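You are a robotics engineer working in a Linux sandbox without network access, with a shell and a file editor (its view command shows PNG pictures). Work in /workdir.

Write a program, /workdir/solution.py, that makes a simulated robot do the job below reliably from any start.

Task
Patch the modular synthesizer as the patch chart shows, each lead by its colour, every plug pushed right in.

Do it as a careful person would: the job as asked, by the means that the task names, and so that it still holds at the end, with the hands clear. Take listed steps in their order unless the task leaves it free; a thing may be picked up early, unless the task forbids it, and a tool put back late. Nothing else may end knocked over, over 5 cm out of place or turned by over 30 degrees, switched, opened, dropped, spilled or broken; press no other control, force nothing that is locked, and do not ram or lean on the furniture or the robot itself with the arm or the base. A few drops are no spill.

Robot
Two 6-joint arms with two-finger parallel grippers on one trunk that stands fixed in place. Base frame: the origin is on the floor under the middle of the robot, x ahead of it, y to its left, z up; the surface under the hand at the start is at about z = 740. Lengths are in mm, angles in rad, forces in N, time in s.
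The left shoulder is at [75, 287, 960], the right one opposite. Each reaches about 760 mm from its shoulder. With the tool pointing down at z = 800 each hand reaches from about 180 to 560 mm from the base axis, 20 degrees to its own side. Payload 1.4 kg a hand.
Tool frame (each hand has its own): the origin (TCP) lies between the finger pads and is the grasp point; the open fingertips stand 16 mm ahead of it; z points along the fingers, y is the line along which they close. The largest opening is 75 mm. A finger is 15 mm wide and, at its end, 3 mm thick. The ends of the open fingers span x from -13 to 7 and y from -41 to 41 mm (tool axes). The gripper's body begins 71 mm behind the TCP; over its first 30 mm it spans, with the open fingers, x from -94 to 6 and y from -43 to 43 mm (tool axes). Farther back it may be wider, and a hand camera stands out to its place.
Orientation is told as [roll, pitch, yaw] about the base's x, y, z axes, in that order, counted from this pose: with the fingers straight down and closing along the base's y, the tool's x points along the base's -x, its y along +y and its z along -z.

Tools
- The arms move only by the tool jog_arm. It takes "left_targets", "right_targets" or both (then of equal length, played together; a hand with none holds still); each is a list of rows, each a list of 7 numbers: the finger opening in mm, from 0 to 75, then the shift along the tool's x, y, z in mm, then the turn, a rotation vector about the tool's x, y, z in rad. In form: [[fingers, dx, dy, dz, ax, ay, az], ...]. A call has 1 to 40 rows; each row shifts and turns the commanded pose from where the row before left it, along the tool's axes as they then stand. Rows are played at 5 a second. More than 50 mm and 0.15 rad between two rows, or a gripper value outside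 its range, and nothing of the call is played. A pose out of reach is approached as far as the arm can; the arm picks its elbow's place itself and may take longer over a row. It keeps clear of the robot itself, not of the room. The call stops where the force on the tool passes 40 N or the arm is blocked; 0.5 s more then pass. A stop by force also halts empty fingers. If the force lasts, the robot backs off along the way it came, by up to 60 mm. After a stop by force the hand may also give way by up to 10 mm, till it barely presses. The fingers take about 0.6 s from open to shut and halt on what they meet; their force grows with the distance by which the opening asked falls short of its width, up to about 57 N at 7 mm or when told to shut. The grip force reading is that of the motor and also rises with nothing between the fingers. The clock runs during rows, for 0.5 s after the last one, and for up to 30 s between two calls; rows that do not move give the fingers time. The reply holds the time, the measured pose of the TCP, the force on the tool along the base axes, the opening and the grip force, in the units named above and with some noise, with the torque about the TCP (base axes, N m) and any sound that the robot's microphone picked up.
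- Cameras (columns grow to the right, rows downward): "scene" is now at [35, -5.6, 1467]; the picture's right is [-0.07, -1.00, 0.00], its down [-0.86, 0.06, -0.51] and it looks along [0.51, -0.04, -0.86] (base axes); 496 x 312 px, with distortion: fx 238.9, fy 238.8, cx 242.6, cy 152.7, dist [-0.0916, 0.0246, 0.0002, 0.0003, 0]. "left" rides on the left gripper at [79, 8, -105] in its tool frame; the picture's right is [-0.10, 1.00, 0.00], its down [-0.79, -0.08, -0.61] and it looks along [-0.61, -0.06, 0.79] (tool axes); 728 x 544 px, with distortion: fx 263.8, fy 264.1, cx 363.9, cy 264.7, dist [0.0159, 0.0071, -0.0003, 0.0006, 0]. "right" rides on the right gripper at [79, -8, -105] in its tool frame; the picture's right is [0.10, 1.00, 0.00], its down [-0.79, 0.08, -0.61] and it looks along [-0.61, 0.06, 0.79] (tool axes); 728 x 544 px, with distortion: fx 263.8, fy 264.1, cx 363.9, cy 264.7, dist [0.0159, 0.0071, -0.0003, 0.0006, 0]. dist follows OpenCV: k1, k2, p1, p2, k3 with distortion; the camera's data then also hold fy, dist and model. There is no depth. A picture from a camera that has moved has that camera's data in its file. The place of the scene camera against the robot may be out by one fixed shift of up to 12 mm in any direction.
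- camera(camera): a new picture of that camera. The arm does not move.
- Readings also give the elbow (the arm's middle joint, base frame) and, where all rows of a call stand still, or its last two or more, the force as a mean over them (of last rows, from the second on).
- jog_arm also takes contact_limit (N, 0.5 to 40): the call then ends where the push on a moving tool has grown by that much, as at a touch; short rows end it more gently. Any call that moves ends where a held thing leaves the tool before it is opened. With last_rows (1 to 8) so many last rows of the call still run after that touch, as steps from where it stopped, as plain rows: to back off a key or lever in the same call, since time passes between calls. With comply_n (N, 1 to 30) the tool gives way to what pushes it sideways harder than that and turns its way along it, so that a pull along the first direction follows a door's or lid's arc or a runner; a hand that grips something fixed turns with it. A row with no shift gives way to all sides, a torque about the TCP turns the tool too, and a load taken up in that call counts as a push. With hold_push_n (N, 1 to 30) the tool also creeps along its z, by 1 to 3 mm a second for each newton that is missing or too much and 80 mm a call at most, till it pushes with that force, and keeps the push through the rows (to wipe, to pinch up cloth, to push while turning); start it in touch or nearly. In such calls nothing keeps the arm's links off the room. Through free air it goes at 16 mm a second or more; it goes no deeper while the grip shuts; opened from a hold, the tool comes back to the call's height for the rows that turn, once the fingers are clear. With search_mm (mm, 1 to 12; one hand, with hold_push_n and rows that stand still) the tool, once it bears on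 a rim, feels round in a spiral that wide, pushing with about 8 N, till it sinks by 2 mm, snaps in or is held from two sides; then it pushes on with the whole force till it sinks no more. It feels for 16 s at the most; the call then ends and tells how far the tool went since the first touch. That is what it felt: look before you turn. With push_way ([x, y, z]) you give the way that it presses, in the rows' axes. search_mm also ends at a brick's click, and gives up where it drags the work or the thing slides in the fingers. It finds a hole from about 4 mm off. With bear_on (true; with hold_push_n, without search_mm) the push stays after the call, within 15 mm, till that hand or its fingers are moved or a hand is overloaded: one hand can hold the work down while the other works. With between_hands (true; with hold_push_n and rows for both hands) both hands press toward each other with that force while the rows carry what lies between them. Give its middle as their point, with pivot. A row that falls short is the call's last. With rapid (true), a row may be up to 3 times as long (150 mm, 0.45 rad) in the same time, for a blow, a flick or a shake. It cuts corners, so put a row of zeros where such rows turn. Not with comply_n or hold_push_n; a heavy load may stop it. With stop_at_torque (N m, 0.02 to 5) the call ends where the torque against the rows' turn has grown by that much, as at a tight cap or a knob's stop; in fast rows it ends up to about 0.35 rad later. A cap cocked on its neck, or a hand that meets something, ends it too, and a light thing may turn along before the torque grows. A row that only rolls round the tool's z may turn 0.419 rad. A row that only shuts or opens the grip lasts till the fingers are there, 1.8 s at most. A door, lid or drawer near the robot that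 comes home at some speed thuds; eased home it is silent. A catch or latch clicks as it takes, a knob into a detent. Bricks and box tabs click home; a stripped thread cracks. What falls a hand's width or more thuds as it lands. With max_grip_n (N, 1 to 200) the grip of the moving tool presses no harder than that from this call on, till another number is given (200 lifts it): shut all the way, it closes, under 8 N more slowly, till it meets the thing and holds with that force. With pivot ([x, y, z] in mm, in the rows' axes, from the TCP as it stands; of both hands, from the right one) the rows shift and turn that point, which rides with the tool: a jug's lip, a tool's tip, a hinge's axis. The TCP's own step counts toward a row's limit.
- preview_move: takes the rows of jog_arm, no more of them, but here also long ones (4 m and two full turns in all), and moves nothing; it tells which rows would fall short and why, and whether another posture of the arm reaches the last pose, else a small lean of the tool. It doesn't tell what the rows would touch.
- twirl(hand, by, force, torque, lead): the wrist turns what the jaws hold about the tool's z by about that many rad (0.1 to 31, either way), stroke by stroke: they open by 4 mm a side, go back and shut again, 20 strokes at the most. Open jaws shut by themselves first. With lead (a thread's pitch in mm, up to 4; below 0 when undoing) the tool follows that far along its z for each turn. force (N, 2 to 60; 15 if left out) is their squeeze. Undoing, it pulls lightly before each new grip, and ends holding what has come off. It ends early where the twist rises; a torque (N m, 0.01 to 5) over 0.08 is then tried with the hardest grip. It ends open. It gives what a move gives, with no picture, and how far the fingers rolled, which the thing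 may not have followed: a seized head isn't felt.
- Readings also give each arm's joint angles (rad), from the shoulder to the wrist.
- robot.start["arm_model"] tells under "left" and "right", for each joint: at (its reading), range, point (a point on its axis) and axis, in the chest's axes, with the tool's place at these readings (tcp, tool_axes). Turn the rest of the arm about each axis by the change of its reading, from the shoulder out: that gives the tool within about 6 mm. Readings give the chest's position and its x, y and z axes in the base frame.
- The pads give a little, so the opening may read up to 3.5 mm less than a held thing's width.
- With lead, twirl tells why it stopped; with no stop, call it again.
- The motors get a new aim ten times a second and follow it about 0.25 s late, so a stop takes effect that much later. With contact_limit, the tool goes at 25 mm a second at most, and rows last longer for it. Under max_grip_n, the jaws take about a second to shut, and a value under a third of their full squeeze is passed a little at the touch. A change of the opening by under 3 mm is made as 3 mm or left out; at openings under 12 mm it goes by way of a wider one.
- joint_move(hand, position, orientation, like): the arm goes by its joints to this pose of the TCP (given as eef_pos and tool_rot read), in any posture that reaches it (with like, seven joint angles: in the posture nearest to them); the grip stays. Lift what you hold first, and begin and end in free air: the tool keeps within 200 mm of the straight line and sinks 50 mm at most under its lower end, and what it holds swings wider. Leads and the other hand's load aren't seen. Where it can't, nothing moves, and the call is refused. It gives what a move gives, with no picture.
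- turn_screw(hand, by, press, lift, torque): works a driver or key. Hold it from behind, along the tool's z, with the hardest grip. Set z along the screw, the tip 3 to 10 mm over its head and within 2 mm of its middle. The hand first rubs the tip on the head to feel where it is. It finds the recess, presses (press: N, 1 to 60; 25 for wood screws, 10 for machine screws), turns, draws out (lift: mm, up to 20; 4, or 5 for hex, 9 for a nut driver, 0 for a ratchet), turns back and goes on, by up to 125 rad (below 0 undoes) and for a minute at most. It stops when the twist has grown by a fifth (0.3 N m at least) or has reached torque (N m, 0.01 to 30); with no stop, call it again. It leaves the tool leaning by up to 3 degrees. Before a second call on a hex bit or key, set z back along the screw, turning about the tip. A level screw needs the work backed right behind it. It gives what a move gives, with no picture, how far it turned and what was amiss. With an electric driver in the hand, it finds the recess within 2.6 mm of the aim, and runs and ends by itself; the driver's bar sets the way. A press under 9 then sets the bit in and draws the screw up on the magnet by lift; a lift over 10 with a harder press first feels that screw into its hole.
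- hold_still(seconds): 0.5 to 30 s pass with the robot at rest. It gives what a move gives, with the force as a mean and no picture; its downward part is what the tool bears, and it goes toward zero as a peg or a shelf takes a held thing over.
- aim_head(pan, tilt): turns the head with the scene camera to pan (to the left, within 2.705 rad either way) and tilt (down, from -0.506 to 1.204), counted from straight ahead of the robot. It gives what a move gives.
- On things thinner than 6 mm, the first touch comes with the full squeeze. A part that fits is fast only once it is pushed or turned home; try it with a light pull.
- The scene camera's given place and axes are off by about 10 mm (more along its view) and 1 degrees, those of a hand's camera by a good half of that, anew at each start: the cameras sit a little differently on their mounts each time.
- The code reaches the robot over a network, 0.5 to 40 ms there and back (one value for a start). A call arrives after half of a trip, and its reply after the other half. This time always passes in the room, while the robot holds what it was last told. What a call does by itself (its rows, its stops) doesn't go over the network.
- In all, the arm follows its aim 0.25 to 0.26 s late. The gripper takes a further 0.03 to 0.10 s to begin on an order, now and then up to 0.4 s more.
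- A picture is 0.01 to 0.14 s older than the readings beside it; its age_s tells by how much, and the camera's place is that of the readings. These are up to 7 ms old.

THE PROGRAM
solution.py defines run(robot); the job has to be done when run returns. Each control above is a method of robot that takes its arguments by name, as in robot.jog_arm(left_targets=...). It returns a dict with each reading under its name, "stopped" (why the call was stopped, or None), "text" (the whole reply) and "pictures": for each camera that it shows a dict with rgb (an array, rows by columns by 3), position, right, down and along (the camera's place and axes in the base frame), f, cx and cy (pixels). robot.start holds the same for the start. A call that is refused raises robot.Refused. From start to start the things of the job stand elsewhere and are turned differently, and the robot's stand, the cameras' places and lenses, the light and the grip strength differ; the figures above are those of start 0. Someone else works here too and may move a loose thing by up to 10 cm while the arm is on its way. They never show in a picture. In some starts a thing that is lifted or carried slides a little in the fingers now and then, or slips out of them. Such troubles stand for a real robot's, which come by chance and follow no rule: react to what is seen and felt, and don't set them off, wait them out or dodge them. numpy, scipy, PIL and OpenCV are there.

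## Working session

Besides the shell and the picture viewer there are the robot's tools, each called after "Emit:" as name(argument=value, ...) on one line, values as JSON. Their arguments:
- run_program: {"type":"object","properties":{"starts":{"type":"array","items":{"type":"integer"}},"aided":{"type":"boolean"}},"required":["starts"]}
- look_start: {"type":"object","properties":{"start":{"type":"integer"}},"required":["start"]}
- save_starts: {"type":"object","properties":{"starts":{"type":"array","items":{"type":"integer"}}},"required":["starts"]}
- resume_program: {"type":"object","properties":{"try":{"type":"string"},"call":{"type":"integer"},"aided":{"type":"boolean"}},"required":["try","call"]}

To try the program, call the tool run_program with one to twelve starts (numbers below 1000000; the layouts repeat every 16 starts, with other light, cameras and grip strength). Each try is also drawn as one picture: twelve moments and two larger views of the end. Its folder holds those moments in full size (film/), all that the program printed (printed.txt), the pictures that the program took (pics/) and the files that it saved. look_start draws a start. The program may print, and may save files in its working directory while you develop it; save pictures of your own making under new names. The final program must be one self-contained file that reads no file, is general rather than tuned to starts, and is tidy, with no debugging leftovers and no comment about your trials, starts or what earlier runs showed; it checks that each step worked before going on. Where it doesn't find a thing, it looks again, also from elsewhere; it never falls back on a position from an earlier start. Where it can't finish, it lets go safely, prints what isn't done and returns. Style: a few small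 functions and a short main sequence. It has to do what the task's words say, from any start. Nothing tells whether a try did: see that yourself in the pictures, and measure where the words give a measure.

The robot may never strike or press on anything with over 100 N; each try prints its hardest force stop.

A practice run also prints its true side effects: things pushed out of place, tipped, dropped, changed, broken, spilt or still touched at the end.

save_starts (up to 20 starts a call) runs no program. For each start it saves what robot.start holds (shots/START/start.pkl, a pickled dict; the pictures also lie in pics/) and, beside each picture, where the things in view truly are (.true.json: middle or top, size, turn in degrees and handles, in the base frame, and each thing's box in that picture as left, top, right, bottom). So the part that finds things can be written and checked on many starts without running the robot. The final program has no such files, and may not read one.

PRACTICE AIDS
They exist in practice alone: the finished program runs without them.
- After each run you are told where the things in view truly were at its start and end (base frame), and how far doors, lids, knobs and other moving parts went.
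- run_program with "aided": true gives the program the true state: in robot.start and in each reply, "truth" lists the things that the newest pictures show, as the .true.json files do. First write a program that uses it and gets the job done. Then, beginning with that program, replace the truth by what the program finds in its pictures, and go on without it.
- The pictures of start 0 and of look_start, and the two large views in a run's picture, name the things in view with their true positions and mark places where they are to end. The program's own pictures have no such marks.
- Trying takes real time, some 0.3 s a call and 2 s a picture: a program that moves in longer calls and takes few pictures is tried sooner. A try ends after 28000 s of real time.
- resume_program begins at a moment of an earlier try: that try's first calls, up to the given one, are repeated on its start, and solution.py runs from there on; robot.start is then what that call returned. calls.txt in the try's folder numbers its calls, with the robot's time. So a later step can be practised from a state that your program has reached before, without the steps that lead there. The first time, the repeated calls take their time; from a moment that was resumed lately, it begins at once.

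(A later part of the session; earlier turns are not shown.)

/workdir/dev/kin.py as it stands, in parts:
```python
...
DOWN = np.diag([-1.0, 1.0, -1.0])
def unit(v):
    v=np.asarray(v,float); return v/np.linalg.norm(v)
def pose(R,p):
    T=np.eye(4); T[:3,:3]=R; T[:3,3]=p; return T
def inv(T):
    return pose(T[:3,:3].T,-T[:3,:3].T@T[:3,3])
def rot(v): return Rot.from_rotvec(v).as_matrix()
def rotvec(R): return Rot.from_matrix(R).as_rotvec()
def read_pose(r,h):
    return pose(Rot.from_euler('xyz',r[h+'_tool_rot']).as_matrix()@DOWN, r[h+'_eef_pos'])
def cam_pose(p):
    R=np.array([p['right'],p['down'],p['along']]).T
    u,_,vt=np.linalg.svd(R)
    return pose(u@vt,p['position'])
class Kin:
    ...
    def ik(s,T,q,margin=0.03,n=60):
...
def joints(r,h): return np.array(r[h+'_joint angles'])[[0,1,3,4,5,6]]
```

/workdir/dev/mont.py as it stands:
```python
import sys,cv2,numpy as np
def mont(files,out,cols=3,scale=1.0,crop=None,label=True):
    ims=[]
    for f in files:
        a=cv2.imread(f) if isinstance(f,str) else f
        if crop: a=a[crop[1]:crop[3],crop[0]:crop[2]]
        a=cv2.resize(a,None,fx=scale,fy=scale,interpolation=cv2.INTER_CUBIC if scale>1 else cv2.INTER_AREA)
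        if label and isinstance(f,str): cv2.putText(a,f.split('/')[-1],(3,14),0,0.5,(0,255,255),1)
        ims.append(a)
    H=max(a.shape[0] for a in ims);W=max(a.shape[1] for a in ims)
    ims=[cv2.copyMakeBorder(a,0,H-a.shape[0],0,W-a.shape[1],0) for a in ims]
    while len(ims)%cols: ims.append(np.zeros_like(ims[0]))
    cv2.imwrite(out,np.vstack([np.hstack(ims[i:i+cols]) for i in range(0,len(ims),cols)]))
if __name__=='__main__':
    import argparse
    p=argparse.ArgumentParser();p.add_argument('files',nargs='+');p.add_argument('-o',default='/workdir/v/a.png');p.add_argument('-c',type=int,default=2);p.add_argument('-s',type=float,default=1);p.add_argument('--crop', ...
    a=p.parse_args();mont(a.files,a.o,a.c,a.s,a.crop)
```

View /workdir/v/a.png

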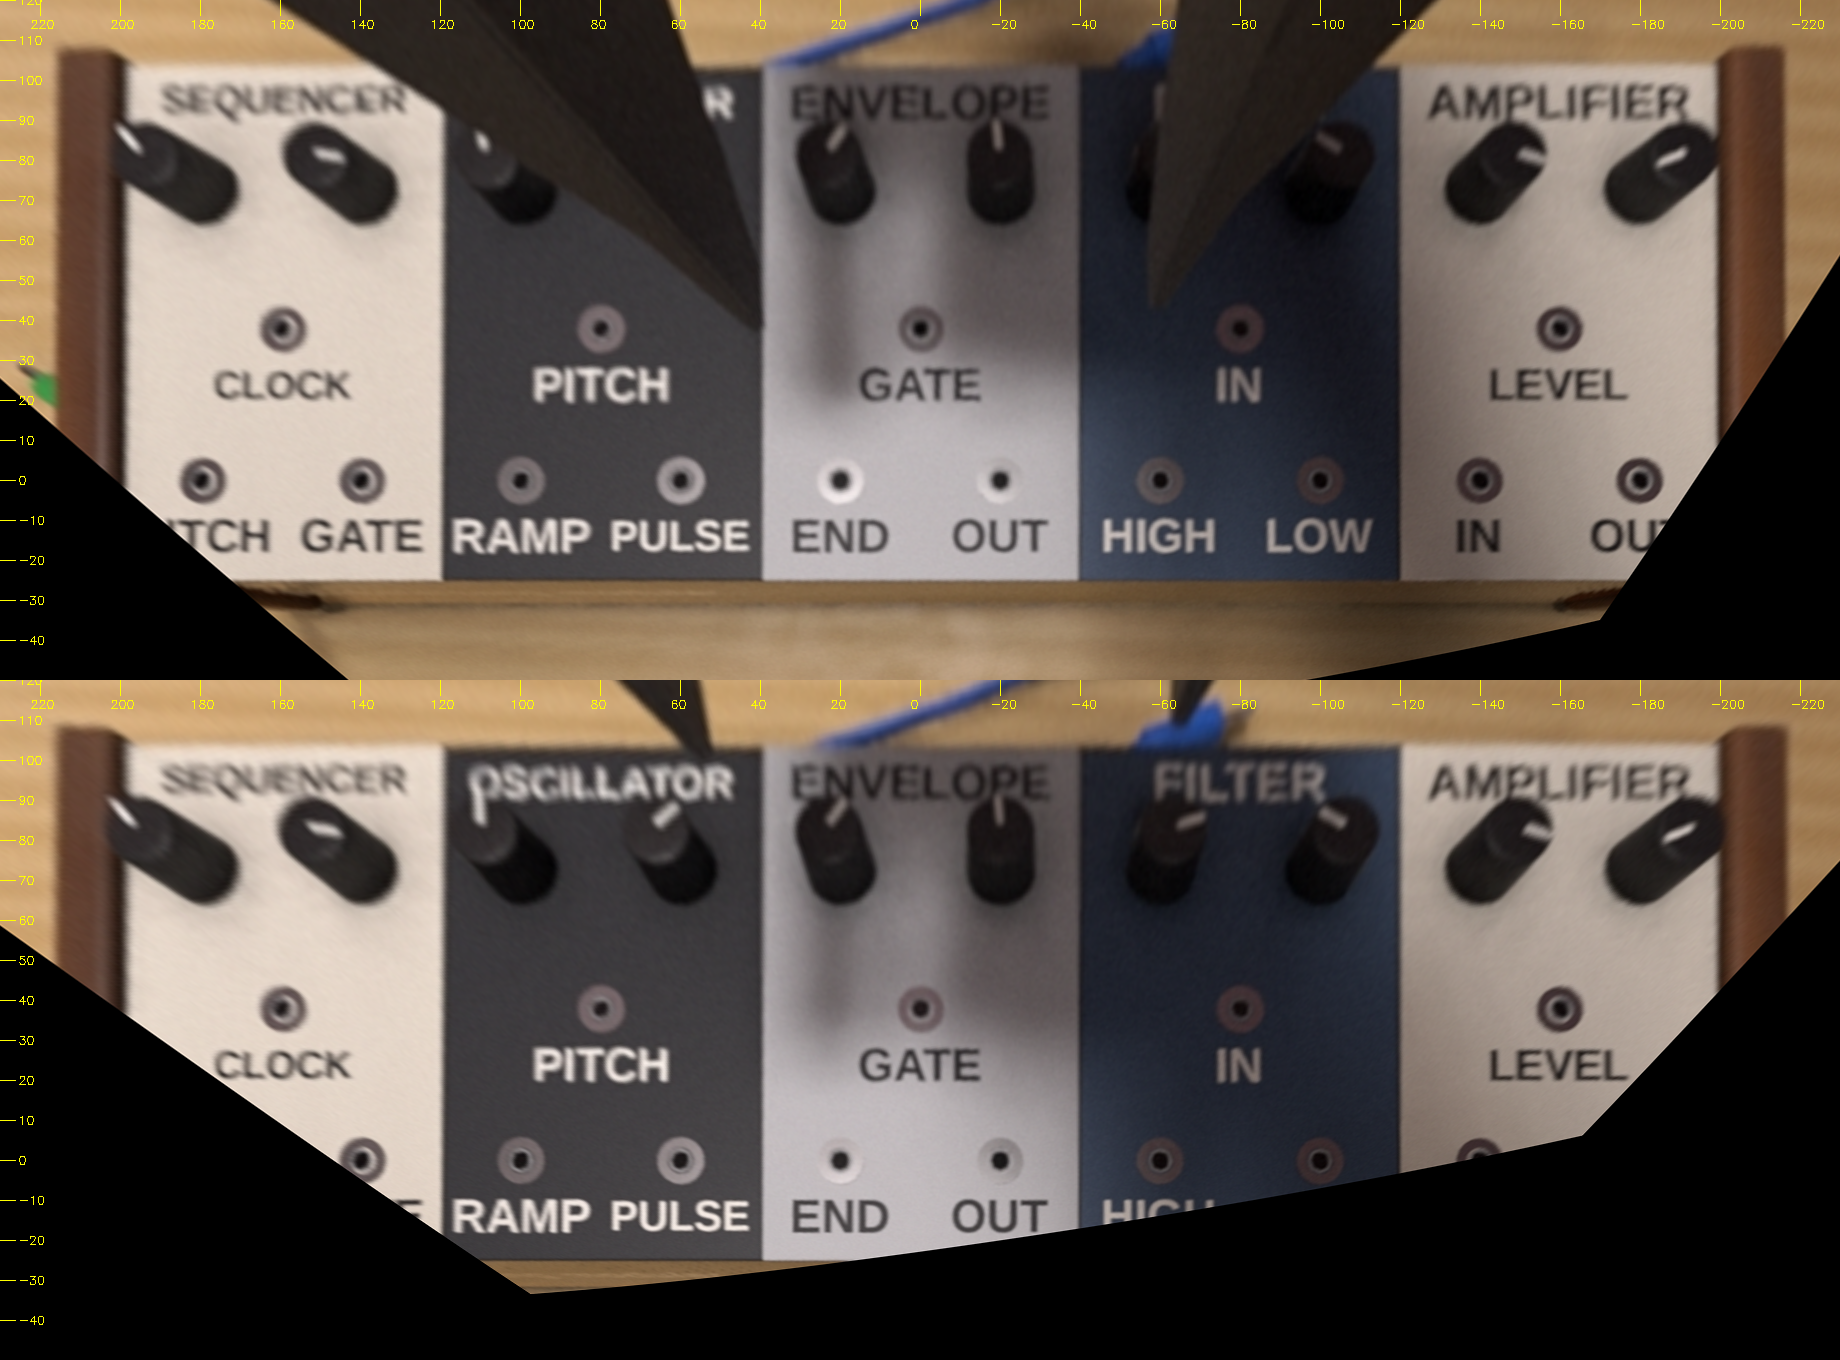

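```bash
cd /workdir; cat > dev/base.py <<'EOF'
import pickle, os, time, cv2
np.set_printoptions(precision=2,suppress=True,linewidth=150)
LOG=[]
def rows_to(T0,T1,g,step=40,ang=0.12):
    n=int(max(1,np.ceil(np.linalg.norm(T1[:3,3]-T0[:3,3])/step),np.ceil(np.linalg.norm(rotvec(T0[:3,:3].T@T1[:3,:3]))/ang)))
    w=rotvec(T0[:3,:3].T@T1[:3,:3]); rows=[]; prev=T0
    for i in range(1,n+1):
        T=pose(T0[:3,:3]@rot(w*i/n),T0[:3,3]+(T1[:3,3]-T0[:3,3])*i/n)
        D=inv(prev)@T; rows.append([float(g),*map(float,D[:3,3]),*map(float,rotvec(D[:3,:3]))]); prev=T
    return rows
def tilt(az,t):
    "camera side looks back from heading az; tool leans t toward az (deg)"
    return rot([0,0,np.radians(az)])@rot([0,-np.radians(t),0])@DOWN
EOF
cat dev/kin.py dev/base.py > solution.py; cat >> solution.py <<'EOF'
def run(robot):
    r=robot.start
    rng=np.random.default_rng(0)
    cmd={h:read_pose(r,h) for h in ['left','right']}
    kin={h:Kin(r,h) for h in cmd}; last={'r':r}
    def go(h,T,g=75):
        rows=rows_to(cmd[h],T,g)
        for i in range(0,len(rows),40): r=robot.jog_arm(**{h+'_targets':rows[i:i+40]})
        cmd[h]=T; last['r']=r
        M=read_pose(r,h)
        if np.linalg.norm(M[:3,3]-T[:3,3])>15 or r['stopped']: print(h,T[:3,3],'err',M[:3,3]-T[:3,3],r['stopped']); cmd[h]=M
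        return r
    def snap(c):
        r=robot.camera(camera=c); LOG.append((c,last['r'],r)); return r
    park={'left':pose(tilt(0,0),[300,450,980]),'right':pose(tilt(0,0),[300,-450,980])}
    for h in park: go(h,park[h])
    last['r']=robot.aim_head(pan=0.0,tilt=0.95); r=snap('scene')
    S=[t for t in r['truth']['things'] if 'synth' in t['name']][0] if isinstance(r['truth'],dict) else [t for t in r['truth'] if 'synth' in t['name']][0]
    c=np.array(S['centre'],float); c[2]=786
    for h in ['right','left']:
        CT=inv(read_pose(robot.start,h))@cam_pose(robot.start['pictures'][h])
        n=0
        while n<45:
            az=rng.uniform(-80,80); t=rng.uniform(-25,65); R=rot(rng.normal(size=3)*0.08)@tilt(az,t)
            aim=c+[rng.uniform(-40,0),rng.uniform(-150,150),0]
            d=R@CT[:3,:3]@unit([0,-0.55,1])
            if d[2]>-0.35: continue
            cp=aim-d*rng.uniform(150,260)
            T=pose(R,cp-R@CT[:3,3])
            if T[2,3]<850 or T[0,3]>620 or cp[2]<850: continue
            q=joints(last['r'],h); ok=True
            for s in np.linspace(0.1,1,10):
                Ts=pose(cmd[h][:3,:3]@rot(s*rotvec(cmd[h][:3,:3].T@R)),cmd[h][:3,3]*(1-s)+T[:3,3]*s)
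                q,e=kin[h].ik(Ts,q,0.08)
                if e>1: ok=False;break
            if not ok: continue
            go(h,T); snap(h); n+=1
            if n%3==0:
                go(h,pose(T[:3,:3],T[:3,3]+[0,0,20])); go(h,T); snap(h)
        go(h,pose(tilt(0,0),[350,150 if h=='left' else -150,980]))
        go(h,park[h])
    go('right',pose(tilt(90,-10),[380,-260,900])); 
    go('right',pose(tilt(90,-32),[385,-262,800])); snap('right')
    go('right',pose(tilt(90,-32),[385,-262,800]),25); snap('right')
    go('right',pose(tilt(90,-32),[385,-262,800]),11); snap('right')
    go('right',pose(tilt(90,-32),[385,-262,800]),0); snap('right')
    pickle.dump((robot.start,LOG),open('log.pkl','wb'))
EOF
```

```text
(no output)
```

Emit:
run_program(starts=[1], aided=true)

```text
start 1: the program crashed; ended at 4 s after 4 calls; force stops 0; side effects: none; picture: runs/004_start1/film.png
truly, at the start (base frame, mm): red patch lead middle [388.0, -167.0, 743.0]; red plug middle [406.0, -262.0, 745.0], turned 178.0 degrees; red plug middle [364.0, -261.0, 745.0], turned 178.0 degrees; yellow patch lead middle [347.0, -24.0, 743.0]; yellow plug middle [348.0, 73.0, 745.0], turned -14.0 degrees; yellow plug middle [389.0, 63.0, 745.0], turned -14.0 degrees; blue patch lead middle [624.0, -79.0, 743.0]; blue plug middle [678.0, -160.0, 745.0], turned -158.0 degrees; blue plug middle [639.0, -175.0, 745.0], turned -158.0 degrees; green patch lead middle [443.0, 138.0, 765.0]; green plug middle [487.0, 208.0, 745.0], turned -32.0 degrees; green plug middle [522.0, 185.0, 745.0], turned -32.0 degrees; pink patch lead middle [288.0, -70.0, 743.0]; pink plug middle [312.0, -164.0, 745.0], turned -177.0 degrees; pink plug middle [270.0, -165.0, 745.0], turned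 -178.0 degrees; speed knob middle [308.0, 465.0, 748.0], turned -40.0 degrees
truly, at the end (base frame, mm): red patch lead middle [388.0, -167.0, 743.0]; red plug middle [406.0, -262.0, 745.0], turned 178.0 degrees; red plug middle [364.0, -261.0, 745.0], turned 178.0 degrees; yellow patch lead middle [347.0, -24.0, 743.0]; yellow plug middle [348.0, 73.0, 745.0], turned -14.0 degrees; yellow plug middle [389.0, 63.0, 745.0], turned -14.0 degrees; blue patch lead middle [624.0, -79.0, 743.0]; blue plug middle [678.0, -160.0, 745.0], turned -158.0 degrees; blue plug middle [639.0, -175.0, 745.0], turned -158.0 degrees; green patch lead middle [443.0, 138.0, 765.0]; green plug middle [487.0, 208.0, 745.0], turned -32.0 degrees; green plug middle [522.0, 185.0, 745.0], turned -32.0 degrees; pink patch lead middle [288.0, -70.0, 743.0]; pink plug middle [312.0, -164.0, 745.0], turned -177.0 degrees; pink plug middle [270.0, -165.0, 745.0], turned -178.0 degrees; speed knob middle [308.0, 465.0, 748.0], turned -40.0 degrees
Traceback (most recent call last):
  File "solution.py", line 78, in run
    S=[t for t in r['truth']['things'] if 'synth' in t['name']][0] if isinstance(r['truth'],dict) else [t for t in r['truth'] if 'synth' in t['name']][0]
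                                                                                                       ~~~~~~~~~~~~~~~~~~~~~~~~~~~~~~~~~~~~~~~~~~~~~~~^^^
IndexError: list index out of range
```

```bash
cd /workdir; python3 - <<'EOF'
s=open('solution.py').read()
import re
s=re.sub(r"    S=\[t for.*\n    c=.*\n","    c=np.array([521,-94,786.]); print(r['truth'])\n",s)
open('solution.py','w').write(s)
EOF
```

```text
(no output)
```

Emit:
run_program(starts=[1], aided=true)

```text
start 1: the program ran to its end; ended at 263 s after 287 calls; force stops 0; side effects: none; picture: runs/005_start1/film.png
truly, at the start (base frame, mm): red patch lead middle [388.0, -167.0, 743.0]; red plug middle [406.0, -262.0, 745.0], turned 178.0 degrees; red plug middle [364.0, -261.0, 745.0], turned 178.0 degrees; yellow patch lead middle [347.0, -24.0, 743.0]; yellow plug middle [348.0, 73.0, 745.0], turned -14.0 degrees; yellow plug middle [389.0, 63.0, 745.0], turned -14.0 degrees; blue patch lead middle [624.0, -79.0, 743.0]; blue plug middle [678.0, -160.0, 745.0], turned -158.0 degrees; blue plug middle [639.0, -175.0, 745.0], turned -158.0 degrees; green patch lead middle [443.0, 138.0, 765.0]; green plug middle [487.0, 208.0, 745.0], turned -32.0 degrees; green plug middle [522.0, 185.0, 745.0], turned -32.0 degrees; pink patch lead middle [288.0, -70.0, 743.0]; pink plug middle [312.0, -164.0, 745.0], turned -177.0 degrees; pink plug middle [270.0, -165.0, 745.0], turned -178.0 degrees; speed knob middle [308.0, 465.0, 748.0], turned -40.0 degrees
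truly, at the end (base frame, mm): red patch lead middle [388.0, -167.0, 743.0]; red plug middle [406.0, -262.0, 745.0], turned 178.0 degrees; red plug middle [364.0, -261.0, 745.0], turned 178.0 degrees; yellow patch lead middle [347.0, -24.0, 743.0]; yellow plug middle [348.0, 73.0, 745.0], turned -14.0 degrees; yellow plug middle [389.0, 63.0, 745.0], turned -14.0 degrees; blue patch lead middle [624.0, -79.0, 743.0]; blue plug middle [678.0, -160.0, 745.0], turned -158.0 degrees; green patch lead middle [443.0, 138.0, 765.0]; green plug middle [487.0, 208.0, 745.0], turned -32.0 degrees; green plug middle [522.0, 185.0, 745.0], turned -32.0 degrees; pink patch lead middle [288.0, -70.0, 743.0]; pink plug middle [312.0, -164.0, 745.0], turned -177.0 degrees; pink plug middle [270.0, -165.0, 745.0], turned -178.0 degrees; modular synthesizer middle [521.0, -94.0, 770.0], turned -90.0 degrees; speed knob middle [308.0, 465.0, 748.0], turned -40.0 degrees
 [407.0, -239.0, 745.0], [404.0, -113.0, 742.0], [373.0, -111.0, 742.0]], 'top_z': 745.0}, {'name': 'red plug', 'centre': [406.0, -262.0, 745.0], 'size': [11.0, 11.0, 50.0], 'yaw': 178.0, 'tilt': 90, 'foot_top_z': [740.0, 751.0]}, {'name': 'red plug', 'centre': [364.0, -261.0, 745.0], 'size': [11.0, 11.0, 50.0], 'yaw': 178.0, 'tilt': 90, 'foot_top_z': [740.0, 751.0]}, {'name': 'yellow patch lead', 'centre': [347.0, -24.0, 743.0], 'corners': [[350.0, -82.0, 742.0], [383.0, 41.0, 745.0], [343.0, 51.0, 745.0], [317.0, -70.0, 742.0]], 'top_z': 745.0}, {'name': 'yellow plug', 'centre': [348.0, 73.0, 745.0], 'size': [11.0, 11.0, 50.0], 'yaw': -14.0, 'tilt': 90, 'foot_top_z': [740.0, 751.0]}, {'name': 'yellow plug', 'centre': [389.0, 63.0, 745.0], 'size': [11.0, 11.0, 50.0], 'yaw': -14.0, 'tilt': 90, 'foot_top_z': [740.0, 751.0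]}, {'name': 'blue patch lead', 'centre': [624.0, -79.0, 743.0], 'corners': [[631.0, -154.0, 745.0], [670.0, -138.0, 745.0], [620.0, -20.0, 742.0], [588.0, -34.0, 742.0]], 'top_z': 745.0}, {'name': 'blue plug', 'centre': [678.0, -160.0, 745.0], 'size': [11.0, 11.0, 50.0], 'yaw': -158.0, 'tilt': 90, 'foot_top_z': [740.0, 751.0]}, {'name': 'blue plug', 'centre': [639.0, -175.0, 745.0], 'size': [11.0, 11.0, 50.0], 'yaw': -158.0, 'tilt': 90, 'foot_top_z': [740.0, 751.0]}, {'name': 'green patch lead', 'centre': [443.0, 138.0, 765.0], 'corners': [[402.0, 112.0, 799.0], [510.0, 166.0, 745.0], [475.0, 188.0, 745.0], [387.0, 122.0, 777.0]], 'top_z': 803.0}, {'name': 'green plug', 'centre': [487.0, 208.0, 745.0], 'size': [11.0, 11.0, 50.0], 'yaw': -32.0, 'tilt': 90, 'foot_top_z': [739.0, 752.0]}, {'name': 'green plug', 'centre': [522.0, 185.0, 745.0], 'size': [11.0, 11.0, 50.0], 'yaw': -32.0, 'tilt': 90, 'foot_top_z': [739.0, 752.0]}, {'name': 'pink patch lead', 'centre': [288.0, -70.0, 743.0], 'corners': [[269.0, -142.0, 745.0], [311.0, -141.0, 745.0], [303.0, -12.0, 742.0], [269.0, -15.0, 742.0]], 'top_z': 745.0}, {'name': 'pink plug', 'centre': [312.0, -164.0, 745.0], 'size': [11.0, 11.0, 50.0], 'yaw': -177.0, 'tilt': 90, 'foot_top_z': [740.0, 751.0]}, {'name': 'pink plug', 'centre': [270.0, -165.0, 745.0], 'size': [11.0, 11.0, 50.0], 'yaw': -178.0, 'tilt': 90, 'foot_top_z': [740.0, 751.0]}, {'name': 'speed knob', 'centre': [308.0, 465.0, 748.0], 'size': [22.0, 22.0, 16.0], 'yaw': -40.0, 'tilt': 0, 'foot_top_z': [740.0, 756.0]}]
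left [ 430.24 -130.74  903.91] err [ -1.44   5.64 -15.11] None
left [488.   -85.33 909.66] err [ 0.4  -4.97 16.74] None
```

```bash
cd /workdir; python3 dev/mont.py $(ls runs/005_start1/pics/*right.png | tail -4) -c 2 -s 2.5 --crop 200 80 560 400; df -h . | tail -1
```

```text
/dev/vda        252G  1.7G   80G   3% /
```

View /workdir/v/a.png

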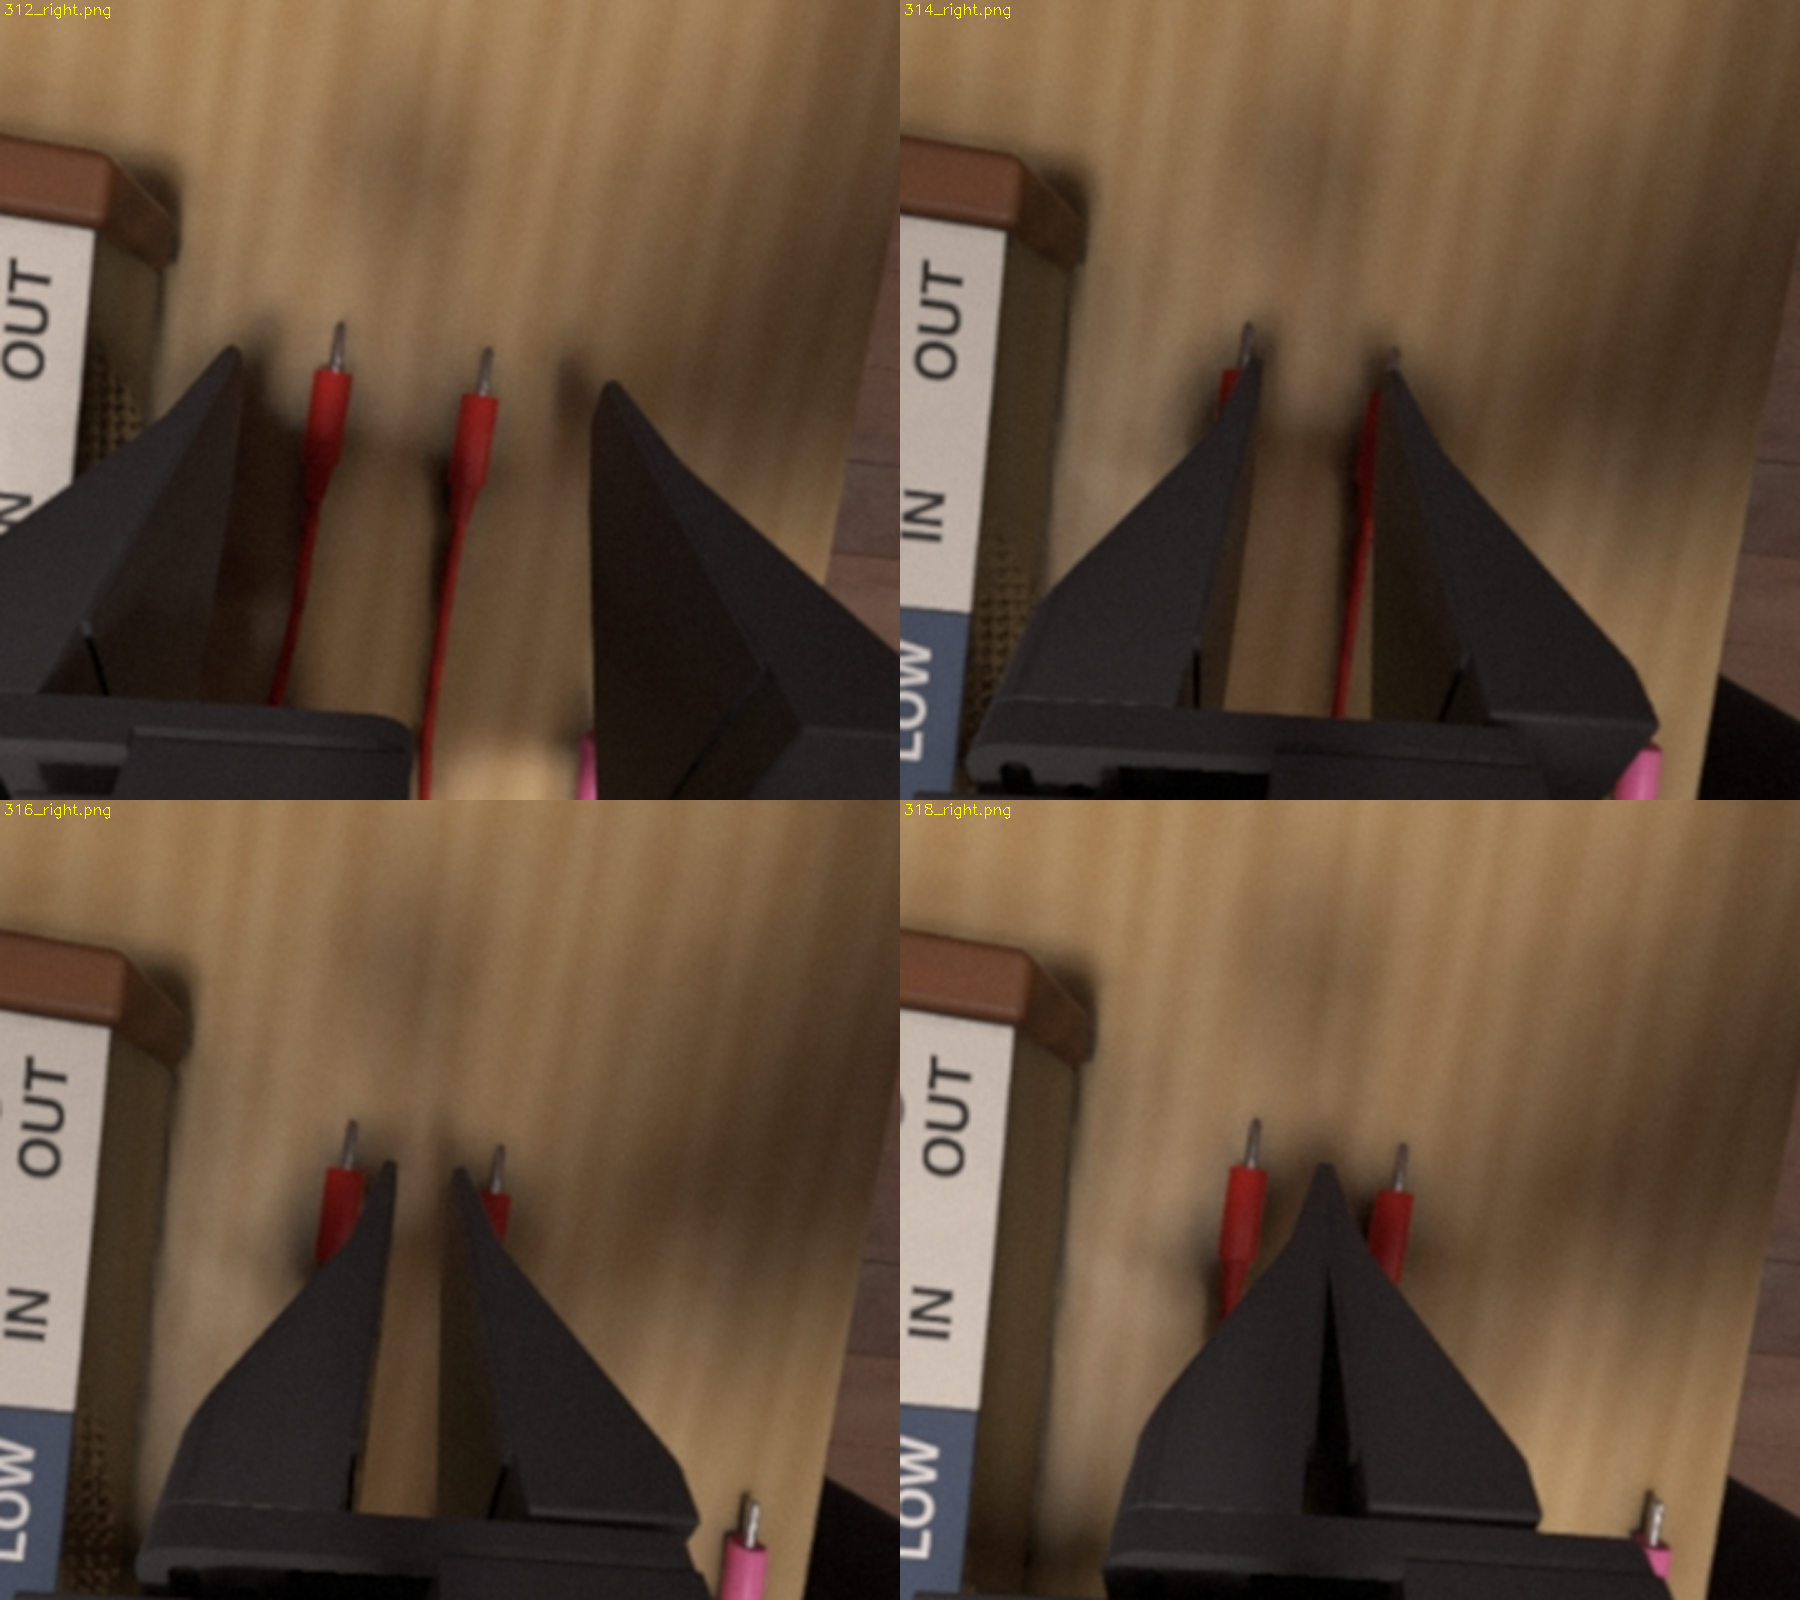

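```bash
cd /workdir; cat > dev/panel.py <<'EOF'
import cv2
FRONT_ROW, BACK_ROW, HALF_DEPTH = -39.25, -1.25, 64.25
JACKS = np.array([(x, 160 - 80 * m + y, 0.0) for m in range(5) for x, y in ((FRONT_ROW, 20), (FRONT_ROW, -20), (BACK_ROW, 0))])

def apply(T, X): return np.asarray(X) @ T[:3, :3].T + T[:3, 3]

class View:
    def __init__(self, pic, T=None):
        self.K = np.array([[pic['f'], 0, pic['cx']], [0, pic['fy'], pic['cy']], [0, 0, 1]])
        self.dist = np.array(pic['dist'], float)
        self.rgb = pic['rgb']
        self.img = cv2.GaussianBlur(self.rgb.astype(np.float32), (0, 0), 0.7)
        self.log = np.log(self.img + 12)
        self.T = cam_pose(pic) if T is None else T
        self.free = np.ones(self.rgb.shape[:2], np.uint8)
    def pixels(self, Xc):
        z = np.maximum(Xc[..., 2], 1.0)
        x, y = Xc[..., 0] / z, Xc[..., 1] / z
        k1, k2, p1, p2, _ = self.dist
        r2 = np.minimum(x * x + y * y, 4.0)
        g = 1 + r2 * (k1 + k2 * r2)
        u = x * g + 2 * p1 * x * y + p2 * (r2 + 2 * x * x)
        v = y * g + 2 * p2 * x * y + p1 * (r2 + 2 * y * y)
        return np.stack([u * self.K[0, 0] + self.K[0, 2], v * self.K[1, 1] + self.K[1, 2]], -1)
    def project(self, X, T=None):
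        return self.pixels(apply(inv(self.T if T is None else T), X))
    def sample(self, img, uv):
        flat = uv.reshape(-1, uv.shape[-2], 2).astype(np.float32)
        out = cv2.remap(img, flat, None, cv2.INTER_LINEAR, borderMode=cv2.BORDER_CONSTANT)
        return out.reshape(uv.shape[:-1] + img.shape[2:])
    def seen(self, uv):
        return self.sample(self.free, uv) > 0

def panel_edges():
    """Points on the panel's edges: place, direction to the brighter side, colour channel."""
    rows = []
    for y, side in ((120, 1), (40, -1), (-40, 1), (-120, -1)):
        rows += [(x, y, 0, 0, side, 0, 0) for x in np.arange(-61, 62, 5)]
    for mid in (160, 0, -160):
        for y in mid + np.arange(-35, 36, 5):
            rows += [(-HALF_DEPTH, y, 0, 1, 0, 0, 2), (HALF_DEPTH, y, 0, -1, 0, 0, 2)]
    rows = np.array(rows, float)
    return rows[:, :3], rows[:, 3:6], rows[:, 6].astype(int)
EDGE_AT, EDGE_SIDE, EDGE_CHANNEL = panel_edges()

def nudged(T, d):
    return pose(rot(d[:3]) @ T[:3, :3], T[:3, 3] + d[3:])

def pixel_slopes(view, T, X):
    uv = view.project(X, T)
    return uv, np.stack([(view.project(X, nudged(T, d)) - uv) / 1e-4 for d in 1e-4 * np.eye(6)], -1)

def edge_profiles(view, T, reach):
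    uv, J = pixel_slopes(view, T, EDGE_AT)
    t = view.project(EDGE_AT + np.cross(EDGE_SIDE, [0, 0, 0.5]), T) - uv
    t /= np.linalg.norm(t, axis=1, keepdims=True) + 1e-9
    n = np.c_[-t[:, 1], t[:, 0]]
    n *= np.sign(((view.project(EDGE_AT + 0.5 * EDGE_SIDE, T) - uv) * n).sum(1))[:, None]
    s = np.arange(-reach - 2, reach + 2.1, 0.5)
    grid = uv[:, None] + s[None, :, None] * n[:, None]
    prof = sum(view.sample(view.log, grid + k * t[:, None]) for k in (-1.5, 0, 1.5)) / 3
    lin = np.exp(prof[np.arange(len(uv)), :, EDGE_CHANNEL])
    step = (lin[:, 6:-2] - lin[:, 2:-6]) / (lin[:, 8:] + lin[:, :-8] + 1e-6) * 2
    ok = view.seen(grid) & (apply(inv(T), EDGE_AT)[:, 2:] > 30)
    ok = ok[:, 8:] & ok[:, :-8]
    return np.where(ok, step, 0), np.einsum('ij,ijk->ik', n, J), ok[:, ok.shape[1] // 2]

def hole_centres(view, T):
    g = np.arange(-4, 4.01, 0.25)
    offs = np.stack([*np.meshgrid(g, g, indexing='ij'), np.zeros((len(g), len(g)))], -1)
    uv = view.project(JACKS[:, None, None] + offs, T)
    patch = view.sample(view.img, uv).max(-1)
    ring = np.linalg.norm(offs, axis=-1)
    out = np.full((len(JACKS), 2), np.nan)
    for i, p in enumerate(patch):
        rim = np.percentile(p[ring > 3], 25); low = p[ring < 2.5].min()
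        size = np.linalg.svd(np.array([uv[i, -1, 16] - uv[i, 0, 16], uv[i, 16, -1] - uv[i, 16, 0]]))[1][1]
        if view.seen(uv[i]).all() and low < 0.7 * rim and rim - low > 8 and size > 3.5:
            w = np.clip((low + rim) / 2 - p, 0, None) * (ring < 3.8)
            out[i] = (uv[i] * w[..., None]).sum((0, 1)) / w.sum()
    return out

def fit_panel(view, T0, turn=0.05, shift=12.0):
    rng = np.random.default_rng(0)
    sigma = np.repeat([turn, shift], 3)
    T, cov = T0, np.diag(sigma ** 2)
    for blur in (10, 7, 5, 3.5, 2.5, 1.5):
        step, J, ok = edge_profiles(view, T, 70)
        score = cv2.GaussianBlur(np.clip(step - 0.08, 0, 0.3).astype(np.float32), (0, 1), blur * 2)
        for _ in range(2):
            d = rng.multivariate_normal(np.zeros(6) if _ == 0 else mean, cov, 800)
            idx = np.clip(np.rint(2 * d @ J.T).astype(int) + 140, 0, 280)
            best = d[np.argsort(-score[np.arange(len(J)), idx].sum(1))[:60]]
            mean, cov = best.mean(0), 1.3 * np.cov(best.T) + 0.1 * cov
        T = nudged(T, mean)
    for reach in (5, 4, 3, 2, 2):
        step, J, ok = edge_profiles(view, T, reach + 1)
        k = np.argmax(step[:, 2:-2], 1) + 2
        a, b, c = (step[np.arange(len(k)), k + i] for i in (-1, 0, 1))
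        good = (b > 0.15) & (b >= a) & (b >= c) & (a > 0) & (c > 0)
        r = ((k + 0.5 * (a - c) / np.minimum(a - 2 * b + c, -1e-6)) / 2 - reach - 1)[good]
        A, w = J[good], np.ones(good.sum())
        if reach <= 3:
            holes = hole_centres(view, T); hit = ~np.isnan(holes[:, 0])
            uv, Jh = pixel_slopes(view, T, JACKS[hit])
            A, r, w = np.vstack([A, Jh.reshape(-1, 6)]), np.r_[r, (holes[hit] - uv).ravel()], np.r_[w, np.full(2 * hit.sum(), 8.0)]
        off = np.r_[rotvec(T[:3, :3] @ T0[:3, :3].T), T[:3, 3] - T0[:3, 3]]
        d = np.zeros(6)
        for _ in range(5):
            W = w / (1 + ((r - A @ d) / (0.25 * reach)) ** 2) ** 2
            H = A.T @ (A * W[:, None]) + np.diag(sigma ** -2.0)
            d = np.linalg.solve(H, A.T @ (W * r) - off / sigma ** 2)
        T = nudged(T, d)
    inl = np.abs(r - A @ d) < 0.8
    return T, inl[:good.sum()].sum(), ok.sum(), inl[good.sum():].reshape(-1, 2).all(1).sum(), np.linalg.inv(H)

def draw_panel(view, T, img=None):
    img = view.rgb[..., ::-1].copy() if img is None else img
    for p in np.vstack([view.project(EDGE_AT, T), view.project(JACKS, T)]):
        if np.abs(p).max() < 2000: cv2.circle(img, tuple(np.rint(p * 8).astype(int)), 8, (0, 255, 0), -1, cv2.LINE_AA, 3)
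    return img
EOF
cat > dev/m2.py <<'EOF'
exec(open('dev/kin.py').read()); exec(open('dev/base.py').read()); exec(open('dev/panel.py').read())
import sys; sys.path.insert(0,'dev'); from mont import mont
start,L=pickle.load(open('runs/005_start1/log.pkl','rb'))
S=pose(np.eye(3),[521,-94,786])
out=[];ims=[]
for i,(c,r,rp) in enumerate(L[1:-4]):
    v=View(rp['pictures'][c]); v.free[370:,120:590]=0
    for tri in ([(292,218),(120,378),(280,378)],[(444,230),(436,410),(590,378)]) if c=='right' else ([(292,245),(165,385),(298,420)],[(436,233),(590,385),(450,385)]): cv2.fillPoly(v.free,[np.array(tri)],0)
    T0=inv(S)@v.T; t=time.time()
    T,n,m,nh,cov=fit_panel(v,T0)
    d=np.r_[np.degrees(rotvec(T[:3,:3]@T0[:3,:3].T)),T[:3,3]-T0[:3,3]]
    if i%4>=2 and i<40 or n<0.6*m: print(i,c,n,m,nh,d,np.sqrt(np.diag(cov))[3:],round(time.time()-t,2))
    out.append((c,joints(r,c),v.T,S@T,n,m,nh,cov)); 
    if n<0.6*m: ims.append(draw_panel(v,T))
pickle.dump((start,out),open('dev/cal1.pkl','wb'))
if ims: mont(ims[:9],'v/a.png',3,0.7)
EOF
python3 dev/m2.py
```

```text
2 right 92 108 1 [ -2.85   2.44   1.99  -0.79 -10.16  -0.27] [0.28 0.34 0.43] 0.1
3 right 94 105 0 [-2.83  2.4   2.   -1.13 -9.83  0.16] [0.3  0.34 0.42] 0.1
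6 right 184 190 6 [ -3.95   1.32   1.5    8.43 -10.     0.09] [0.25 0.33 0.34] 0.09
7 right 187 190 7 [ -3.93   1.14   1.54   7.81 -10.55   0.37] [0.26 0.34 0.34] 0.09
10 right 124 156 6 [-2.   -0.4   1.6   8.53 -0.55 -2.  ] [0.38 0.2  0.39] 0.1
11 right 128 150 5 [-2.08 -0.    1.49  8.88 -0.54 -1.85] [0.47 0.2  0.46] 0.1
14 right 65 111 0 [-3.55  0.34  0.81 -5.1  -5.43 -3.01] [0.41 0.36 0.48] 0.16
15 right 74 90 0 [-3.2   1.32  1.43 -9.58 -7.59  0.07] [1.43 0.45 0.71] 0.11
18 right 80 80 5 [-1.95  2.53  2.94  5.04 -6.18 -3.65] [1.29 1.   0.69] 0.11
19 right 80 80 5 [-1.9   2.7   3.    4.76 -5.75 -3.72] [1.34 1.02 0.69] 0.1
22 right 120 137 8 [-2.24 -0.05  2.    9.16 -0.87 -2.67] [0.45 0.2  0.32] 0.1
23 right 125 137 9 [-2.29  0.03  2.22  9.18  0.5  -2.69] [0.45 0.2  0.32] 0.1
26 right 109 137 11 [-1.76  1.27  3.14 13.1   2.05 -2.01] [0.83 0.19 0.38] 0.09
27 right 106 135 10 [-1.92  1.84  3.12 13.13  2.74 -2.39] [0.77 0.2  0.38] 0.1
30 right 73 106 7 [-2.51  2.17  2.75  0.47 -8.27 -2.29] [0.54 0.38 0.41] 0.1
31 right 75 104 7 [-2.56  2.19  2.69  0.48 -8.27 -1.73] [0.57 0.41 0.43] 0.1
33 right 58 101 8 [-2.89 -0.24  1.1   9.34 -2.16 -1.22] [0.39 0.31 0.44] 0.11
34 right 114 175 4 [-3.15  0.21  0.81  7.61 -6.2  -0.57] [0.26 0.33 0.51] 0.1
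35 right 109 170 4 [-3.03  0.11  0.62  7.3  -5.91  0.15] [0.35 0.37 0.55] 0.09
38 right 157 173 14 [-2.9   1.03  2.38  9.22 -3.99 -1.47] [0.4  0.31 0.32] 0.1
39 right 153 172 13 [-2.92  1.15  2.35  9.25 -3.84 -1.15] [0.45 0.32 0.36] 0.1
46 right 73 168 0 [ -3.61  -5.05   2.45   3.69 -16.98 -16.49] [0.93 0.78 0.86] 0.09
69 left 92 155 6 [ 1.95  0.75  0.75 -2.41  2.68 -8.65] [0.19 0.23 0.38] 0.09
84 left 86 188 0 [  4.55  -1.92   4.16 -25.76   7.05   5.45] [1.27 0.66 1.13] 0.1
90 left 89 149 10 [ 2.22  0.29  0.3  -1.49  2.64 -7.69] [0.28 0.35 0.42] 0.09
93 left 74 135 0 [  0.11   0.63   0.58   0.61  -6.24 -19.43] [0.39 0.56 0.65] 0.1
96 left 89 190 1 [  3.28  -4.82   3.11 -13.6   -4.05 -17.9 ] [0.77 0.88 1.  ] 0.09
104 left 88 173 11 [ 2.06  0.38  0.7  -1.27  2.87 -9.43] [0.19 0.28 0.33] 0.1
105 left 82 168 12 [ 1.97  0.18  0.17 -1.15  2.56 -9.81] [0.14 0.19 0.24] 0.1
```

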